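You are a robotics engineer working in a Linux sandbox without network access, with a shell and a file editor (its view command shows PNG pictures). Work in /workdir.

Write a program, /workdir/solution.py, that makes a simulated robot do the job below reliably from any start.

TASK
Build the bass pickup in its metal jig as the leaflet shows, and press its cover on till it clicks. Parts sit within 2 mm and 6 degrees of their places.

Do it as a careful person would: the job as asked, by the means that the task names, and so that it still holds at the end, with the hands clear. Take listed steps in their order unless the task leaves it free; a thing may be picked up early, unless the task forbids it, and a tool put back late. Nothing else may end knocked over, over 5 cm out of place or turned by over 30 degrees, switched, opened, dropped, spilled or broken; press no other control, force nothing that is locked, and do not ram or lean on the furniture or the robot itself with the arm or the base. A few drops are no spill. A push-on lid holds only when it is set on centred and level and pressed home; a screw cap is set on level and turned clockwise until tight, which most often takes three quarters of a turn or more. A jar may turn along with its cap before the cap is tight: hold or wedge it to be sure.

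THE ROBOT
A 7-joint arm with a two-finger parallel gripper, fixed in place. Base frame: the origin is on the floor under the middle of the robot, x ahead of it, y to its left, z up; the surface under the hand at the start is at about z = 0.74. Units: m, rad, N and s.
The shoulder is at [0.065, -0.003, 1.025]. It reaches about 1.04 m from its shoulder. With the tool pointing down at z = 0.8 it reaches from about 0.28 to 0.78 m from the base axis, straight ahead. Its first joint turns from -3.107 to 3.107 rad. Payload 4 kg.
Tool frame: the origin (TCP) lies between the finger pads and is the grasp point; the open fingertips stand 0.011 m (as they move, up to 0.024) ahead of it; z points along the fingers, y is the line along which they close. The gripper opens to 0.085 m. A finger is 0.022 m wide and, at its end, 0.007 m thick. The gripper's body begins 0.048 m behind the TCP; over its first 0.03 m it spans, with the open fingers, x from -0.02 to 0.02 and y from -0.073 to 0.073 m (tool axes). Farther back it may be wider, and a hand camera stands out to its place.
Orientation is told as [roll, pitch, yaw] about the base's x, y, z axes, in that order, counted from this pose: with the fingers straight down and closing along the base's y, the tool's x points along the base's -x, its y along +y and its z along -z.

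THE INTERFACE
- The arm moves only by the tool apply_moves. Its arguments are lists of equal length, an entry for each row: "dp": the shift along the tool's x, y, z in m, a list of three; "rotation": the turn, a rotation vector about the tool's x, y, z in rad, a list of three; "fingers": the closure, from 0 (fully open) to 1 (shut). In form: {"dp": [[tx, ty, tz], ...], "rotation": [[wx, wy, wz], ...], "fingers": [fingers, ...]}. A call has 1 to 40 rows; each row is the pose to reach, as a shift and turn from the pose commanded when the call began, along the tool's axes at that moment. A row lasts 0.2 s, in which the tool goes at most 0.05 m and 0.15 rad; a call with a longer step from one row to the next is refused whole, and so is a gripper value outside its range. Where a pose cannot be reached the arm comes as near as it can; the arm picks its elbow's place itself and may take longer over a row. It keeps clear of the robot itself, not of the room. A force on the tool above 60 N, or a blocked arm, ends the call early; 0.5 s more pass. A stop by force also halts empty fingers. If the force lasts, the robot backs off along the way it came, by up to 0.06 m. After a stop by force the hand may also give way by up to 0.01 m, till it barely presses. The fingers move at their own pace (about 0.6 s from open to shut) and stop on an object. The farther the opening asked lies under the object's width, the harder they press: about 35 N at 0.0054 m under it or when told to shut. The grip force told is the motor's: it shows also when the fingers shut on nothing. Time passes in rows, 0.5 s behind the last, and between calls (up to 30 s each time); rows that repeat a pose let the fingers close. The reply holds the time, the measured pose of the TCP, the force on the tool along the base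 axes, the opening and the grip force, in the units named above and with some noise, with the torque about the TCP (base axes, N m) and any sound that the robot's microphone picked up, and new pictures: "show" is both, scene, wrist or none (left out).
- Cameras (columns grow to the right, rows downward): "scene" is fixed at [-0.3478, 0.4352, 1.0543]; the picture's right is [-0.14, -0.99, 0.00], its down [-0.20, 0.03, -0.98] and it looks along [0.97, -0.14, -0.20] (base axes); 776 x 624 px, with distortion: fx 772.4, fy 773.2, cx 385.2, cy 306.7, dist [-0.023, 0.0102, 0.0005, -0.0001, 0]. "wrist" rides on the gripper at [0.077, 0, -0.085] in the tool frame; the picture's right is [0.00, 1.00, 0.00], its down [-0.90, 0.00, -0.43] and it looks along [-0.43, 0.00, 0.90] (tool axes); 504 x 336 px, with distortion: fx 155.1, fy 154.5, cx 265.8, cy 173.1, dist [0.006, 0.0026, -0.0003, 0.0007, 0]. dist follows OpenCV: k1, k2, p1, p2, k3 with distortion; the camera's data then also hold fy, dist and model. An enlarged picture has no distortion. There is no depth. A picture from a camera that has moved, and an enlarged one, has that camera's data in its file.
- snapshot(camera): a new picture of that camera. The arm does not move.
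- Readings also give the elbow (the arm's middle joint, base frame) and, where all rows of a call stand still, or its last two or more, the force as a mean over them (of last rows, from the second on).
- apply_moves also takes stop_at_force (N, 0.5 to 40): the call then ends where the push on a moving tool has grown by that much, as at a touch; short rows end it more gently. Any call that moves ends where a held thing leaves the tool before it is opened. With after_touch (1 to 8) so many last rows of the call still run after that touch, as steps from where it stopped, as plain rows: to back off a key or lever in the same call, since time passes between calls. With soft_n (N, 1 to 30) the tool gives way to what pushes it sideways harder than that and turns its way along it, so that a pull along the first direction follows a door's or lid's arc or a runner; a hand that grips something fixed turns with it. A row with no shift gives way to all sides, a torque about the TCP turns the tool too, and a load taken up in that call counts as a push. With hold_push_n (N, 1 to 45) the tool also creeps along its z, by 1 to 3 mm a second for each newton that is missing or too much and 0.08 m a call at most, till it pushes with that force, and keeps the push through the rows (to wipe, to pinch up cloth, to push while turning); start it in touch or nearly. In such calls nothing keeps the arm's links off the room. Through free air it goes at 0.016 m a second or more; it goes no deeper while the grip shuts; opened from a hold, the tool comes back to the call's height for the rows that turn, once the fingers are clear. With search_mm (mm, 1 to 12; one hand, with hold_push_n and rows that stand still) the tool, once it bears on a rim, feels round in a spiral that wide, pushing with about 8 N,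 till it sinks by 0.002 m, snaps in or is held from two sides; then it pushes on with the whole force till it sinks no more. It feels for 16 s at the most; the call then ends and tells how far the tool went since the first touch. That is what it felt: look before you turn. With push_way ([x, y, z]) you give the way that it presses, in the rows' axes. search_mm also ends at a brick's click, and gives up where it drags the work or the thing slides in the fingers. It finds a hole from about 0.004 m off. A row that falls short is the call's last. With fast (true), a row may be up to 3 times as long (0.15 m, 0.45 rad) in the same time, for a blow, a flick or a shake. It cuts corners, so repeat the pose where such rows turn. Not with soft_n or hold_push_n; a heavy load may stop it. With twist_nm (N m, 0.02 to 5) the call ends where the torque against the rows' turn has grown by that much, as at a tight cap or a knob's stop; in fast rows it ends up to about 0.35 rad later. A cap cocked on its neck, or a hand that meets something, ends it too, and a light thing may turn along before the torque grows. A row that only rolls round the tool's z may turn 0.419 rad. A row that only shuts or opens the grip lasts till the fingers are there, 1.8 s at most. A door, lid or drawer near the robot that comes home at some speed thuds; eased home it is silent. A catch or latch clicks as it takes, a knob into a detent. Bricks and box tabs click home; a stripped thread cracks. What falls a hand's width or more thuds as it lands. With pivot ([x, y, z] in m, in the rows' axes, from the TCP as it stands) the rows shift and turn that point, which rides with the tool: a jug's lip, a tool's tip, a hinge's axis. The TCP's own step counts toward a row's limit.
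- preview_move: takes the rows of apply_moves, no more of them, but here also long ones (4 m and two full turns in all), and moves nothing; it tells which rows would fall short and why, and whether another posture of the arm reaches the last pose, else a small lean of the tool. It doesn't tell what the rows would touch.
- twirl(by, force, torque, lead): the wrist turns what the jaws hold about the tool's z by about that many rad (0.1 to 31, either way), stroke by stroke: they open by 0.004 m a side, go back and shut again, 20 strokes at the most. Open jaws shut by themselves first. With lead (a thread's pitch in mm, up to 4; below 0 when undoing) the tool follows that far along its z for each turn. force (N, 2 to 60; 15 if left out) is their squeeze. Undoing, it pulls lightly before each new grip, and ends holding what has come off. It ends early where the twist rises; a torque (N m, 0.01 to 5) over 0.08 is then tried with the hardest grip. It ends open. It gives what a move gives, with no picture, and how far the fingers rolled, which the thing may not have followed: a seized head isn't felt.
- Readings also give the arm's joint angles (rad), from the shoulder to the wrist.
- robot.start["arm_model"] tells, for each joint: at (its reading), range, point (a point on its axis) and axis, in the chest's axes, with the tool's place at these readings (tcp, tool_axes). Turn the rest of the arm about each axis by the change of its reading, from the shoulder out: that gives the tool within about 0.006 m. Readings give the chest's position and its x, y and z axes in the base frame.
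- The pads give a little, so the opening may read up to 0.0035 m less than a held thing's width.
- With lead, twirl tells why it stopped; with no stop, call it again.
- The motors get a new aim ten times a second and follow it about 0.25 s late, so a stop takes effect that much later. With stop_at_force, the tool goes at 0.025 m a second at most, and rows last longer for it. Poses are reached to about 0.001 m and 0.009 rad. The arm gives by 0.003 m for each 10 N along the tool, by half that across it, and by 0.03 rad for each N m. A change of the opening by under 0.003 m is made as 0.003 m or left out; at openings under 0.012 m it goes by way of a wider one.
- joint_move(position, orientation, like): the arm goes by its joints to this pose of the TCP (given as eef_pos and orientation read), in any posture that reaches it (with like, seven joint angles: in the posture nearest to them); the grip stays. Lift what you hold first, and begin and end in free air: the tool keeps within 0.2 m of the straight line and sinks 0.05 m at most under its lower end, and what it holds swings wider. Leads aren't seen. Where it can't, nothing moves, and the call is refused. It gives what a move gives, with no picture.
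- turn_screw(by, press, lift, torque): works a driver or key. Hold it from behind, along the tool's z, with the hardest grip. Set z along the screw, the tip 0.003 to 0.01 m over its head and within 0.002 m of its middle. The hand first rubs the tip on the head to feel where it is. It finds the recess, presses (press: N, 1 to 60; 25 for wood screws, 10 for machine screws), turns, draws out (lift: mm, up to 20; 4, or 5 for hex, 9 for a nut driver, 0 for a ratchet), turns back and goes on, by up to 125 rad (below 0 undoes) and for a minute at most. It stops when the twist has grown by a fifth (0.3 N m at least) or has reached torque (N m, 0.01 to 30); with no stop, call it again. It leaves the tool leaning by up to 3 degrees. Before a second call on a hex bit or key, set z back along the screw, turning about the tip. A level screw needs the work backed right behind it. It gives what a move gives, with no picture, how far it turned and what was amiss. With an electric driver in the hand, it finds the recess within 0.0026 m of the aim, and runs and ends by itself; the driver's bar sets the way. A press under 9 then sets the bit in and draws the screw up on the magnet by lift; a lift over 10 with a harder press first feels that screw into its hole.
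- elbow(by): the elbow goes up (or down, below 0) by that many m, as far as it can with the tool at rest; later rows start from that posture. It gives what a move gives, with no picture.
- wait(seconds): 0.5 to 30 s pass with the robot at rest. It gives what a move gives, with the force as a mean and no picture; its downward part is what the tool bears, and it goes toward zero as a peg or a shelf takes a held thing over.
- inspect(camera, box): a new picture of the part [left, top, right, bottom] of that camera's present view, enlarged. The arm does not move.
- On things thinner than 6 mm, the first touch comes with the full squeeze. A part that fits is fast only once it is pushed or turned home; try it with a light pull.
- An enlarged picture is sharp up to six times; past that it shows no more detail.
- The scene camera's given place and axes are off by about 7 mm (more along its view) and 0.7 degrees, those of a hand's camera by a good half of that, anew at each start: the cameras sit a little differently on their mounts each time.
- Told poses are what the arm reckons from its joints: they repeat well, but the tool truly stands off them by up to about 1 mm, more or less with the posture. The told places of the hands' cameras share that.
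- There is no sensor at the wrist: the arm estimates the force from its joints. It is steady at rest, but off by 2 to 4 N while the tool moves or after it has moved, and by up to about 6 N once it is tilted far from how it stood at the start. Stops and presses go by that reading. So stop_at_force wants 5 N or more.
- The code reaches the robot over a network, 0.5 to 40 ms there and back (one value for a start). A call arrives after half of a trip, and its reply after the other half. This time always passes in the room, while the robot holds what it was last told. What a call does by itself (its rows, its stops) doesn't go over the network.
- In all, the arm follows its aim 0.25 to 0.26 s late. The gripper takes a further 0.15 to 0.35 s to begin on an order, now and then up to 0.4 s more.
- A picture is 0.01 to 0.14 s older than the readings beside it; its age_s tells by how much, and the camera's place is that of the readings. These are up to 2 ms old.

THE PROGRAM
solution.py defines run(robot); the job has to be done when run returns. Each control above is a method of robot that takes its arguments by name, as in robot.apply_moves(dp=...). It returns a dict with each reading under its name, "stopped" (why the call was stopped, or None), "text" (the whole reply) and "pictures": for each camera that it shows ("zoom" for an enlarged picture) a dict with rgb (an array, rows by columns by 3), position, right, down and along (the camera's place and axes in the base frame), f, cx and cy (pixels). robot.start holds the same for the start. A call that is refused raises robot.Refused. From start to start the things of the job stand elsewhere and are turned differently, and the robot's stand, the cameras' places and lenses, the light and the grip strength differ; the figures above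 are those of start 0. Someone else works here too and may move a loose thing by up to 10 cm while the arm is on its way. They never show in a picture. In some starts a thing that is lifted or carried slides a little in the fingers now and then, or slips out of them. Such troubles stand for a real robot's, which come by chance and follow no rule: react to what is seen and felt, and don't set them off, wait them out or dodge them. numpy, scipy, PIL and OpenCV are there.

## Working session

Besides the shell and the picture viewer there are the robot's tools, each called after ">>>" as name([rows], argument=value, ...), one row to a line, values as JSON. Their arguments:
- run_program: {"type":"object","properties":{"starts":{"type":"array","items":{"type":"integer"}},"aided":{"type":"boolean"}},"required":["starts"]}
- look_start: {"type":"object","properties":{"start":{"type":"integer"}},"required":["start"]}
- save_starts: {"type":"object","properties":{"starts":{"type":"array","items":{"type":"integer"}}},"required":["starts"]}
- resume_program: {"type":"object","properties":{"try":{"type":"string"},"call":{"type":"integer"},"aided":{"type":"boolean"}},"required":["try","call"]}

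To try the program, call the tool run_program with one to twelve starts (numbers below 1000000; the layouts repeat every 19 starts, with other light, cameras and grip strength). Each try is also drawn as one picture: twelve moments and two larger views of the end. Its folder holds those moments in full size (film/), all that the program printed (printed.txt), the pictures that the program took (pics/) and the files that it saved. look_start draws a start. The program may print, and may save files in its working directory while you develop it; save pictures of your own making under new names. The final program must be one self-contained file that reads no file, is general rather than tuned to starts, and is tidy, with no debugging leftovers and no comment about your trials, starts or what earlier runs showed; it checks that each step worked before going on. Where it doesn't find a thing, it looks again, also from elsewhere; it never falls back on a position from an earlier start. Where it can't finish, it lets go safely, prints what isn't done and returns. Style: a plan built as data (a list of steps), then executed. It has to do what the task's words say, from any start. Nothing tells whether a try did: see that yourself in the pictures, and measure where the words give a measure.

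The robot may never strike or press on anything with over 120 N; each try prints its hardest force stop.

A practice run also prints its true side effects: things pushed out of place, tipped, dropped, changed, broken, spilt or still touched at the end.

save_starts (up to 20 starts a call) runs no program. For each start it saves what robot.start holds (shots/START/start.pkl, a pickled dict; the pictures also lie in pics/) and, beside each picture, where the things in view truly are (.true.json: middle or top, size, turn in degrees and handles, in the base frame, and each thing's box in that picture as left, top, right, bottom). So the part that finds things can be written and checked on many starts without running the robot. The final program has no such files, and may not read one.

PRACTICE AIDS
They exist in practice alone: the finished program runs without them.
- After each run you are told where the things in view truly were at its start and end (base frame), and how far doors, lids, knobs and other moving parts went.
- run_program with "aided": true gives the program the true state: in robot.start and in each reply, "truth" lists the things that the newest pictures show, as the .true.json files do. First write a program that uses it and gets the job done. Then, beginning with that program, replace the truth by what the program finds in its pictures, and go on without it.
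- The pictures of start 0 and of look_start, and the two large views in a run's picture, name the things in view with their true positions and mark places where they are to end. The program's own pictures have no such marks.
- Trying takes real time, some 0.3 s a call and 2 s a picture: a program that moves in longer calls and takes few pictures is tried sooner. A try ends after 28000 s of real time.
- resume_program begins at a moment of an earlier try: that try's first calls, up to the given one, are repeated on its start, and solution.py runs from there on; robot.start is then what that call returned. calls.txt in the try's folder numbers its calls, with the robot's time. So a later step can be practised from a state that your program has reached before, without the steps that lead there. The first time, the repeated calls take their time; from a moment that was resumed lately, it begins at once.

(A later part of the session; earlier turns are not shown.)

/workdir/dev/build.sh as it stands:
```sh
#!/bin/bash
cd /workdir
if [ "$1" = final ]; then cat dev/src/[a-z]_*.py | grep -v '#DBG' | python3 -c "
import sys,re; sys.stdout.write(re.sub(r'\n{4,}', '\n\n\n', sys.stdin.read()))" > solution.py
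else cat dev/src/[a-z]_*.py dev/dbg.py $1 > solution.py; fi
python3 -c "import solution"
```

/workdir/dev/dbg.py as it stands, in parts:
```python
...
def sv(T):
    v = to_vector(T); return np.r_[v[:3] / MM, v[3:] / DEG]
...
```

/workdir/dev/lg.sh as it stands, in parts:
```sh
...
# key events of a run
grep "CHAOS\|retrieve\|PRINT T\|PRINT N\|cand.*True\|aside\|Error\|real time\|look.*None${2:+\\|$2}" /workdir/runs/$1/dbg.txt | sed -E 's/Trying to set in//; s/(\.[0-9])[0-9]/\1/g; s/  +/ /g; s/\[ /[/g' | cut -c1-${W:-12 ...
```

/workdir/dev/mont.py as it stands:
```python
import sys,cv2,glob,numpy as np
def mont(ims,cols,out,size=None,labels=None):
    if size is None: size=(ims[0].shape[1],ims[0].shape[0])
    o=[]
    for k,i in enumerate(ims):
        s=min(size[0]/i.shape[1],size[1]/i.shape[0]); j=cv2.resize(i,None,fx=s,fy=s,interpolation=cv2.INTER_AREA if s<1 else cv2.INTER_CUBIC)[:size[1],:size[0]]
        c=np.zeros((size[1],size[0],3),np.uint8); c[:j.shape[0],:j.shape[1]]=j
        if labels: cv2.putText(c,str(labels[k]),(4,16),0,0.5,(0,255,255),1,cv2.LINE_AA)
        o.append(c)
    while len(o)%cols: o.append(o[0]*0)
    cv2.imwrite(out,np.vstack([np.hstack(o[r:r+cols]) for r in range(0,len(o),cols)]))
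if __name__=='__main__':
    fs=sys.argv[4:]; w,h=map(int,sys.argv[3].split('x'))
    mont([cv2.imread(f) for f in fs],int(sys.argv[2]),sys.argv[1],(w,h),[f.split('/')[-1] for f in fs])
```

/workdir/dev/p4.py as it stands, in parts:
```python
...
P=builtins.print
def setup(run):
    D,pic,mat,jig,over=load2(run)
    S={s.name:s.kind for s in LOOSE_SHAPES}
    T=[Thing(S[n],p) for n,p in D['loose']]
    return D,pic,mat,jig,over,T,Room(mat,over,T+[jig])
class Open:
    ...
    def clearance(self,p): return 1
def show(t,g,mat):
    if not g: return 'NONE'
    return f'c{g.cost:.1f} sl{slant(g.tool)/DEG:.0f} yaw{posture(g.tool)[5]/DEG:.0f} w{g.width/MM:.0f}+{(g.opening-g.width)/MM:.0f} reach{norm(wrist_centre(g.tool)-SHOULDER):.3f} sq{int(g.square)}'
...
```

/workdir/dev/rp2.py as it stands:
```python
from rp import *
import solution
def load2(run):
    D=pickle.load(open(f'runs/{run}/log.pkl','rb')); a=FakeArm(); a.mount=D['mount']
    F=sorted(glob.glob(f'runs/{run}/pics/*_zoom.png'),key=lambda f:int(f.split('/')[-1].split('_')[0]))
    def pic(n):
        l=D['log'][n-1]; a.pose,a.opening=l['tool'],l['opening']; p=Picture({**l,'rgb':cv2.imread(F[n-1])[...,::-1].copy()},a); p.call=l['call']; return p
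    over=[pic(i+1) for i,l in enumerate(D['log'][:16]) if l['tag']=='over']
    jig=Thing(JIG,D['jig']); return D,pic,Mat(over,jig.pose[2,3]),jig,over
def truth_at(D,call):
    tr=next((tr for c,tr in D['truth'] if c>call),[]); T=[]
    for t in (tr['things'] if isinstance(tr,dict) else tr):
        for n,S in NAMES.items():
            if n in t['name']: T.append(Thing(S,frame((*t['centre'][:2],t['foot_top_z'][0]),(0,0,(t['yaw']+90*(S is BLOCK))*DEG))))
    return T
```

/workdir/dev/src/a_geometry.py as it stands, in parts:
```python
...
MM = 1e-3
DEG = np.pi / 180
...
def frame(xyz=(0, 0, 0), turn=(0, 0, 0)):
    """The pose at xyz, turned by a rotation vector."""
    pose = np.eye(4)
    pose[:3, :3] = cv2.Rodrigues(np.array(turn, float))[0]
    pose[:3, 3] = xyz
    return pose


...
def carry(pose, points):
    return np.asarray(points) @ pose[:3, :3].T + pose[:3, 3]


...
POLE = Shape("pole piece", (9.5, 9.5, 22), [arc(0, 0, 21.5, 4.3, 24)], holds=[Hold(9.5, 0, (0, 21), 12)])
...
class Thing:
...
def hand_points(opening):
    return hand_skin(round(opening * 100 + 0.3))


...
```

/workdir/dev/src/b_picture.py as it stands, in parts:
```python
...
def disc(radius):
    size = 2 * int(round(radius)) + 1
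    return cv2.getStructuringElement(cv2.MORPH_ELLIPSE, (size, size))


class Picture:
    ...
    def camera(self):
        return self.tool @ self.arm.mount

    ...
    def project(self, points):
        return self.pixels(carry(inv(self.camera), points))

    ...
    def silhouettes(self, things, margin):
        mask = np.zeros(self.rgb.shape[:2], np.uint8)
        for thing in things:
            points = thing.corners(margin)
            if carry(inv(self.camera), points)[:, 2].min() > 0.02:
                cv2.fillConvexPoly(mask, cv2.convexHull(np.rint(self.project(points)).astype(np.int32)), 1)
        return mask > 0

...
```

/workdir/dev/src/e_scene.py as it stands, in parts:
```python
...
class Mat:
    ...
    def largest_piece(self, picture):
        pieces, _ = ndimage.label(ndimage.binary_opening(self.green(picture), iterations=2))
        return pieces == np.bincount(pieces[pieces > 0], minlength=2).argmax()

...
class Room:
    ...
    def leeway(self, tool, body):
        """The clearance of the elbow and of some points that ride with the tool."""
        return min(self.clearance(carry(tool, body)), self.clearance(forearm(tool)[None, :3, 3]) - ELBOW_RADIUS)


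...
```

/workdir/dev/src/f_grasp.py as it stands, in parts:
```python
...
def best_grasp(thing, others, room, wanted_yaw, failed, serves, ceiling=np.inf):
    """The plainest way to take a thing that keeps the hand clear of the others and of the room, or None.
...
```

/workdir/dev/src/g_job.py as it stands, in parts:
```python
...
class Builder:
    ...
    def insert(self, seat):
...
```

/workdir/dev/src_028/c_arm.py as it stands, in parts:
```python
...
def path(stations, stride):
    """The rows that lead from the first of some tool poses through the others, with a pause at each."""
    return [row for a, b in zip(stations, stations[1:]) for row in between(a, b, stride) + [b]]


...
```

```bash
cd /workdir; cp -r dev/src dev/src_029; f(){ sed -E 's/Trying to set in//; s/(\.[0-9])[0-9]/\1/g; s/  +/ /g; s/\[ /[/g' | cut -c1-130; }; grep survey runs/029_start46/dbg.txt | f;  awk '/set in pole 3 of the front/{p=1} p' runs/029_start46/dbg.txt | grep -v "travel\|cand.*False\|held\|guide\|tone" | f | head -60
```

```text
[46/p24] survey [433.0 405.8 739.6 0. 0. -44.8] ['fer', 'pol', 'pol', 'pol', 'bob', 'pol', 'pol', 'bas', 'bob', 'pol', 'pol', 'pol
[356/p90] ===== set in pole 3 of the front bobbin
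[359/p91] look pole piece [410.9 513.5 739.7 -0. -0. 24.2] None
[373/p101] look pole piece [348.5 438.9 739.7 -0. 0. 34.4 ] [0.5 0.5]
[373/p101] pick [-4. 0. 26.2 -127.2 127.2 0. ] cost 31.7 open 34 slant 0
[377/p101] shut 22.5 [-1.1 -0.5 -0.1] [-0.2 0.8 -0.1 -0. -0.1 -0.3]
[381/p101] aside [322.7 454.6 739.6 0. 0. -89.6] 1.4 [0. 1.1 0.6]
[386/p102] look pole piece [322.7 454.6 739.6 0. 0. -89.6] [-0.2 0.5 ]
[386/p102] pick [4.6 -0. 35.1 -0. -138. -0. ] cost 16.0 open 21 slant 48
[390/p102] shut 9.7 [-0.9 2.9 -0.4] [0.4 -0.0 -0.1 0.0 -0.3 0.1]
[395/p102] aside [280.5 411.9 739.6 -0. -0. -134.6] 2.2 [0.2 -0.3 3.5]
[400/p103] look pole piece [280.5 411.9 739.6 -0. -0. -134.6] [-0.8 -0.2]
[400/p103] pick [0. -0. 36.5 0. 180. -0. ] cost 0.1 open 21 slant 0
[405/p103] shut 9.2 [-1. -0.9 -1.3] [0.5 -0.3 0.0 -0.2 0.1 0.0]
[407/p103] CHAOS pole 3 of the front bobbin [-9.1 -11.4 51.4 -0.2 0.1 -0.1 ]
[407/p103] PRINT pole 3 of the front bobbin: the pole piece left the fingers.
[409/p104] seated [-0.4 0.1 0.0 0. -0. -0. ] 0.7
[412/p104] touch -2.2 [0.8 -0.2 3. ]
[413/p104] PRINT pole 3 of the front bobbin: pole 3 of the front bobbin is not felt in its seat.
[422/p106] ! None None 
[423/p106] ! None None 
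[423/p106] PRINT pole 3 of the front bobbin: the arm fell short of its aim (it was not stopped).
[440/p116] look pole piece [347.9 389.0 739.6 -0. 0. 69.1] [0.9 -1.1]
[440/p116] pick [4.5 0. 35.2 0. -138. 0. ] cost 13.8 open 21 slant 48
[445/p116] shut 9.2 [-1.8 0.9 -1.5] [0.1 0.2 -0.1 0.0 0.0 0.2 ]
[450/p116] aside [323.4 341.4 739.6 0. 0. -89.6] 1.5 [0.2 -0.2 1.9]
[456/p117] look pole piece [323.4 341.4 739.6 0. 0. -89.6] [0.5 0.9]
[456/p117] pick [0. 0. 36.5 0. 180. 0. ] cost 0.0 open 21 slant 0
[460/p117] shut 9.7 [0.5 0.3 -0.5] [0.1 -0.2 0.2 0. 0.1 -0.3]
[463/p118] off [0.1 -0.7 31.0 0.0 -0.2 -0.1]
[465/p119] off [-0.1 0.3 21.8 0.0 -0.3 -0.1]
[466/p119] lower 16.0 short 0.2 [-0.2 0.1] [-0.4 -0.6 -1.1] None
[467/p119] lower 8.5 short -0.2 [-0.0 0.1] [-1.2 -1.3 0.9] None
[470/p120] seated [0.2 0.2 0.0 -0. 0. -0. ] 0.9
[473/p120] touch 0.3 [-3.2 -1.2 5.8]
[474/p120] ===== set in pole 4 of the front bobbin
[486/p129] PRINT pole 4 of the front bobbin: no pole piece is where the hand can take it.
[494/p132] retrieve pole piece [354.6 228.7 740.4 0. 0. 140.4] None
[501/p135] retrieve pole piece [500.3 254.0 739.6 -0. 0. 45.0] None
[507/p138] retrieve pole piece [433.0 405.8 739.6 0. 0. -44.8] None
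[518/p147] PRINT pole 4 of the front bobbin: no pole piece is where the hand can take it.
[526/p150] retrieve pole piece [354.2 229.2 740.1 -0. 0. 140.4 ] None
[534/p153] retrieve pole piece [500.7 254.2 739.1 0. 0. 45.0] None
[540/p156] retrieve pole piece [433.0 405.8 739.6 0. 0. -44.8] None
[551/p165] PRINT pole 4 of the front bobbin: no pole piece is where the hand can take it.
[558/p168] retrieve pole piece [354.4 228.6 740.3 0. 0. 140.3] None
[564/p171] retrieve pole piece [500.4 254.2 739.3 0. 0. 45.0] None
[570/p174] retrieve pole piece [433.0 405.8 739.6 0. 0. -44.8] None
[581/p183] PRINT pole 4 of the front bobbin: no pole piece is where the hand can take it.
[589/p186] retrieve pole piece [354.5 228.8 740.4 0. 0. 140.4 ] None
[597/p189] retrieve pole piece [500.9 254.2 739.3 -0. 0. 45.0] None
[605/p192] retrieve pole piece [433.0 405.8 739.6 0. 0. -44.8] None
[616/p201] PRINT pole 4 of the front bobbin: no pole piece is where the hand can take it.
[624/p204] retrieve pole piece [354.7 229.2 740.1 -0. 0. 140.4] None
[630/p207] retrieve pole piece [500.2 254.2 739.0 0. 0. 45. ] None
[636/p210] retrieve pole piece [433.0 405.8 739.6 0. 0. -44.8] None
[647/p219] PRINT pole 4 of the front bobbin: no pole piece is where the hand can take it.
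[654/p222] retrieve pole piece [354.0 228.9 740.3 0. 0. 140.3] None
[660/p225] retrieve pole piece [500.5 254.5 739.5 0. 0. 45.0] None
[666/p228] retrieve pole piece [433.0 405.8 739.6 0. 0. -44.8] None
[677/p237] PRINT pole 4 of the front bobbin: no pole piece is where the hand can take it.
```

```bash
cd /workdir && dev/build.sh; cat > dev/q1.py <<'E'
from p4 import *
for run in sys.argv[1:]:
    D,pic,mat,jig,over,T,room=setup(run)
    t=min(T,key=lambda t:norm(t.pose[:2,3]-[.122,.454]))
    P(run,'hw',round(mat.half_width,3),'pole',sv(t.pose)[:2],'in mat',(carry(inv(mat.pose),t.pose[:3,3])*1e3).round(),'n poles',sum(t.shape is POLE for t in T))
    t=Thing(POLE,frame((.122,.454,mat.z)))
    g=best_grasp(t,[jig],room,-45*DEG,[],lambda g:True); P('  ',show(t,g,mat), g and round(room.leeway(g.tool,hand_points(g.opening))*1e3,1))
    P('   clearance by height',[round(room.clearance(np.array([[.122,.454,.74+h]]))*1e3) for h in (.01,.03,.06,.09,.12,.15,.2,.25,.3)])
E
python3 dev/q1.py 029_start46 028_start65 026_start27; grep -A12 "look pole piece \[ *122" runs/028_start65/dbg.txt | grep -v travel | cut -c1-150
```

```text
029_start46 hw 0.344 pole [120.9  454.57] in mat [-324.   48.    0.] n poles 8
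   NONE None
   clearance by height [35, 35, 33, 6, -19, -31, -45, -27, 15]
028_start65 hw 0.343 pole [122.66 455.49] in mat [-323.   47.    0.] n poles 8
   c13.7 sl40 yaw-195 w10+12 reach0.481 sq1 17.5
   clearance by height [34, 34, 34, 34, 34, 33, 4, -14, 24]
026_start27 hw 0.344 pole [122.47 455.5 ] in mat [-323.   49.    0.] n poles 8
   c13.8 sl40 yaw-210 w10+12 reach0.427 sq1 20.3
   clearance by height [34, 34, 34, 32, 26, 24, 15, 14, 16]
[280/p71] look pole piece [122.66 455.49 739.76   0.    -0.   140.48] None
[287/p74]   cand 0.022 0.83 0.67 [123.65 453.69 741.55   0.     0.     0.  ] False
[287/p74] retrieve pole piece [122.66 455.49 739.76   0.    -0.   140.48] None
[291/p75] look pole piece [122.57 454.11 739.76   0.    -0.   164.88] [0.14 0.65]
[291/p75] pick [ -9.95   0.    31.21  -0.   124.    -0.  ] cost 18.7 open 21 slant 56
[295/p75] shut 9.3 [0.9 0.3 0.9] [-0.26  0.25  0.08  0.19 -0.02 -0.13]
[299/p75] aside [183.46 427.62 739.76   0.     0.    -0.13] 0.8 [ 1.5 -0.7  1.3]
[306/p76] look pole piece [183.46 427.62 739.76   0.     0.    -0.13] [-1.1   1.22]
[306/p76] pick [   1.67    0.     36.38    0.   -172.     -0.  ] cost 3.2 open 21 slant 8
[310/p76] shut 9.3 [0.  0.6 1.2] [-0.51 -0.44 -0.21 -0.14  0.09 -0.16]
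[313/p77] held [-0.16  0.19  0.01 -0.15  0.12  0.  ] 0.67
```

```bash
cd /workdir && cat > dev/q2.py <<'E'
from p4 import *
sys.path.insert(0,'/workdir/dev')
from mont import *
ims=[];lab=[]
for run in sys.argv[1:]:
    D,pic,mat,jig,over,T,room=setup(run)
    for i in (4,5):
        p=over[i]; im=p.rgb[...,::-1].copy()
        cov=ndimage.binary_fill_holes(ndimage.binary_closing(mat.largest_piece(p)|p.silhouettes(T+[jig],3*MM),disc(4)))
        im[cov&~ndimage.binary_erosion(cov)]=(0,0,255)
        cv2.circle(im,np.rint(p.project(np.array([[.122,.454,.75]]))[0]).astype(int),5,(0,255,255),1)
        ims.append(im); lab.append(f'{run} {i} {(carry(inv(mat.pose),p.camera[:3,3])*1e3).round()}')
mont(ims,2,'/workdir/v/a.png',(504,336),lab)
E
python3 dev/q2.py 029_start46 028_start65
```

```text
(no output)
```

View /workdir/v/a.png

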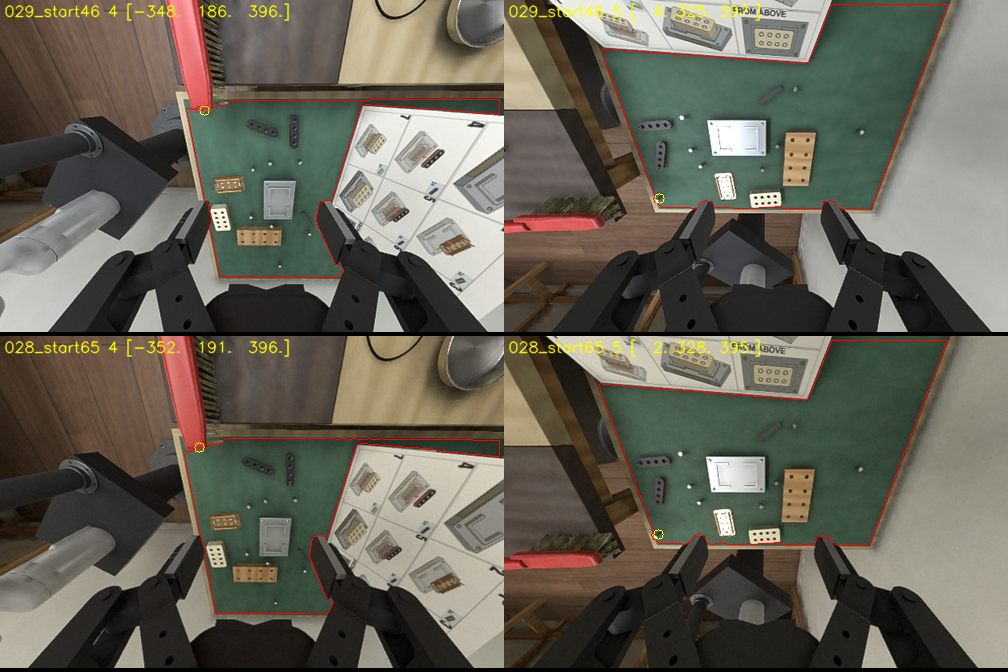

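```bash
cd /workdir && f(){ sed -E 's/Trying to set in//; s/(\.[0-9])[0-9]/\1/g; s/  +/ /g; s/\[ /[/g' | cut -c1-120; }; awk '/set in the cover/{p=1} p' runs/029_start44/dbg.txt | grep -v "travel\|cand.*False\|tone\|!" | f | head -48; grep "seated\|touch" runs/029_start44/dbg.txt | head -9 | f
```

```text
[399/p91] ===== set in the cover
[402/p92] look cover [385.5 121.3 740.4 -0. 0. 122.6] [0.4 0.4]
[402/p92] pick [-0. 0. 31.2 0. -180. 0. ] cost 0.1 open 61 slant 0
[406/p92] shut 49.3 [0.2 -0.7 1.5] [0.6 -0.2 0.1 -0. 0. 0.2]
[408/p92] CHAOS the cover [-0.9 -0.3 51.3 -0.4 -0. 0.0]
[408/p92] PRINT the cover: the cover left the fingers.
[410/p93] guide [0.1 0.2 -0. 0. -0. -0.0] 0.7
[410/p93] seated [0.3 -0.1 -3.6 -2.0 1.6 -0.8] 0.3
[410/p93] PRINT the cover: the cover is not seen in its seat.
[419/p96] cand 0.02 0.3 0.5 [436.9 335.5 751.3 -6.8 -11.7 134.9] True
[419/p96] cand 0.02 0.3 0.4 [438.4 332.9 753.4 -12. -4.3 136.9] True
[419/p96] cand 0.02 0.3 0.5 [437.4 334.0 750.4 -9.5 -8.4 134.9] True
[419/p96] cand 0.02 0.3 0.4 [438.7 333.2 753.2 -12.4 -5.9 136.5] True
[419/p96] cand 0.02 0.3 0.4 [439.4 333.6 752.8 -14.0 -8.8 136.0] True
[419/p96] cand 0.02 0.3 0.5 [434.6 333.4 749.4 -2.7 -1.7 135.4] True
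[419/p96] cand 0.02 0.3 0.5 [435.0 334.0 750.0 -3.1 -4.4 135.5] True
[419/p96] cand 0.02 0.3 0.5 [436.2 336.1 749.2 -4.6 -12.2 134.8] True
[419/p96] cand 0.02 0.3 0.5 [434.3 337.0 750.0 -3.2 -10.2 135.3] True
[419/p96] cand 0.02 0.3 0.5 [433.1 335.2 749.4 -1.5 -2.9 135.3] True
[419/p96] cand 0.02 0.3 0.5 [434.5 336.4 748.2 0.6 -10.8 134.9] True
[419/p96] cand 0.02 0.3 0.3 [439.0 337.5 753.0 -17.2 -17.5 134.0] True
[419/p96] cand 0.02 0.3 0.6 [431.5 331.8 747.9 5.2 10.2 135.0] True
[419/p96] cand 0.02 0.3 0.5 [431.1 331.4 748.4 6.5 12.9 134.8] True
[419/p96] cand 0.02 0.3 0.5 [433.3 335.3 749.6 -2.1 -3.8 135.4] True
[419/p96] cand 0.02 0.3 0.4 [439.2 333.7 755.3 -19.4 -5.1 136.7] True
[419/p96] cand 0.02 0.2 0.4 [431.8 327.8 753.6 0.7 24.8 131.4] True
[419/p96] cand 0.02 0.2 0.5 [431.3 329.5 749.2 5.0 20.8 133.6] True
[419/p96] cand 0.02 0.2 0.6 [430.1 330.2 750.1 9.3 21.0 134.0] True
[419/p96] cand 0.02 0.2 0.6 [430.2 330.1 750.1 9.2 21.0 134.0] True
[419/p96] cand 0.02 0.2 0.4 [431.8 328.6 751.4 2.0 22.4 132.4] True
[419/p96] cand 0.02 0.2 0.4 [430.6 328.1 753.4 7.6 29.3 132.3] True
[419/p96] cand 0.02 0.2 0.3 [436.4 332.3 755.3 -3.6 7.2 134.1] True
[419/p96] cand 0.02 0.2 0.3 [435.9 332.4 755.9 -3.0 7.8 133.9] True
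[419/p96] cand 0.02 0.2 0.2 [440.3 331.7 768.9 -13.2 11.2 136.6] True
[419/p96] cand 0.02 0.2 0.2 [424.7 335.3 771.7 38.2 16.3 130.6] True
[419/p96] cand 0.02 0.2 0.2 [441.2 332.9 769.3 -14.3 6.3 137.2 ] True
[419/p96] cand 0.02 0.2 0.2 [424.5 335.6 773. 38.3 14.4 131.9] True
[419/p96] cand 0.02 0.2 0.2 [441.3 333.2 769.6 -14.3 5.1 137.5] True
[419/p96] cand 0.02 0.2 0.2 [425.1 332.9 774.2 35.2 25.0 132.6] True
[419/p96] cand 0.02 0.2 0.1 [427.1 338.1 772.8 36.4 6.2 133.3] True
[419/p96] cand 0.02 0.2 0.2 [425.3 332.6 772.7 33.6 25.4 132.4] True
[419/p96] retrieve cover [433.5 334.4 762.3 0. 0. -44.8] None
[421/p97] look cover [357.5 233.5 740.9 -0. 0. 135.2] [-2.8 0.0]
[421/p97] pick [-0. -0. 31.2 0. -180. -0. ] cost 0.0 open 61 slant 0
[425/p97] shut 49.3 [0. 0.3 0.1] [-0.1 -0.1 -0.1 -0.1 -0.2 0.2]
[428/p98] slid [0.0 0.0 -0.1 0.0 -0.4 0.2] 0.3 -> [2.4 0.0 -5.5 -0.0 9.8 0.2] 0.2
[428/p98] held [0.0 0.0 -0.1 0.0 -0.4 0.2] 0.3
[428/p98] guide [0.0 0.0 -0.0 0. -0. 0.0] 0.6
[45/p24] touch -0.1 [-0.1 0.7 7.4]
[92/p33] seated [0.1 -0.0 -0.0 0.2 -0.3 -0.0] 0.8
[102/p35] seated [0.0 -0.5 0.1 0.6 0.0 1.2] 0.0
[135/p42] seated [-0.3 -0.1 0.8 0.2 -0.1 0.0] 0.7
[138/p42] touch 0.0 [-1.7 -0.5 6.5]
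[151/p44] seated [0.1 0.7 0.6 -1.1 0.2 -0.0] 0.2
[175/p50] seated [0.0 0.3 0.2 -0.0 -0.5 -0.0] 0.6
[178/p50] touch 0.2 [-1.5 0.2 7.6]
[214/p58] seated [0.2 -0.1 1.0 -0.3 0.1 -0.0] 0.7
```

```bash
cd /workdir && ls && ls dev dev/src && wc -l dev/src/* && cat dev/build.sh
```

```text
dev
pics
runs
shots
solution.py
start0
v
dev:
build.sh
core0.py
cv.py
dbg.py
e1.py
e2.py
e3.py
e4.py
ed.py
fits.pkl
h1.pkl
h1.py
h2.py
h3.py
lay.py
leaf.py
lg.sh
lib0.py
lw.py
m1.py
m2.py
mont.py
off.py
p1.py
p2.py
p3.py
p4.py
p5.py
p6.py
p7.py
p8.py
pics.py
pl.py
q1.py
q2.pkl
q2.py
q3.py
q4.py
q5.py
r1.py
r2.py
r3.py
r4.py
r5.py
r6.py
rp.py
rp2.py
solution_015.py
src
src_015
src_020
src_024
src_026
src_028
src_029
src_v0
t1.py
t10.py
t11.py
t2.py
t3.py
t4.py
t5.py
t6.py
t6h.py
t7.py
t7b.py
t8.py
t9.py
t_ik.py
u1.py
u2.py
u3.py
u4.py
u5.py
v1.py
v2.py
v3.py
v4.py
v5.py
v6.py
w1.py
w2.py
w3.py
w4.py
w5.py
x1.py
x2.py
x3.py
x4.py
x_chaos.py
x_collect.py
x_ik.py
x_push.py

dev/src:
a_geometry.py
b_picture.py
c_arm.py
d_calib.py
e_scene.py
f_grasp.py
g_job.py
  317 dev/src/a_geometry.py
  187 dev/src/b_picture.py
  145 dev/src/c_arm.py
   42 dev/src/d_calib.py
  352 dev/src/e_scene.py
  129 dev/src/f_grasp.py
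  570 dev/src/g_job.py
 1742 total
#!/bin/bash
cd /workdir
if [ "$1" = final ]; then cat dev/src/[a-z]_*.py | grep -v '#DBG' | python3 -c "
import sys,re; sys.stdout.write(re.sub(r'\n{4,}', '\n\n\n', sys.stdin.read()))" > solution.py
else cat dev/src/[a-z]_*.py dev/dbg.py $1 > solution.py; fi
python3 -c "import solution"
```

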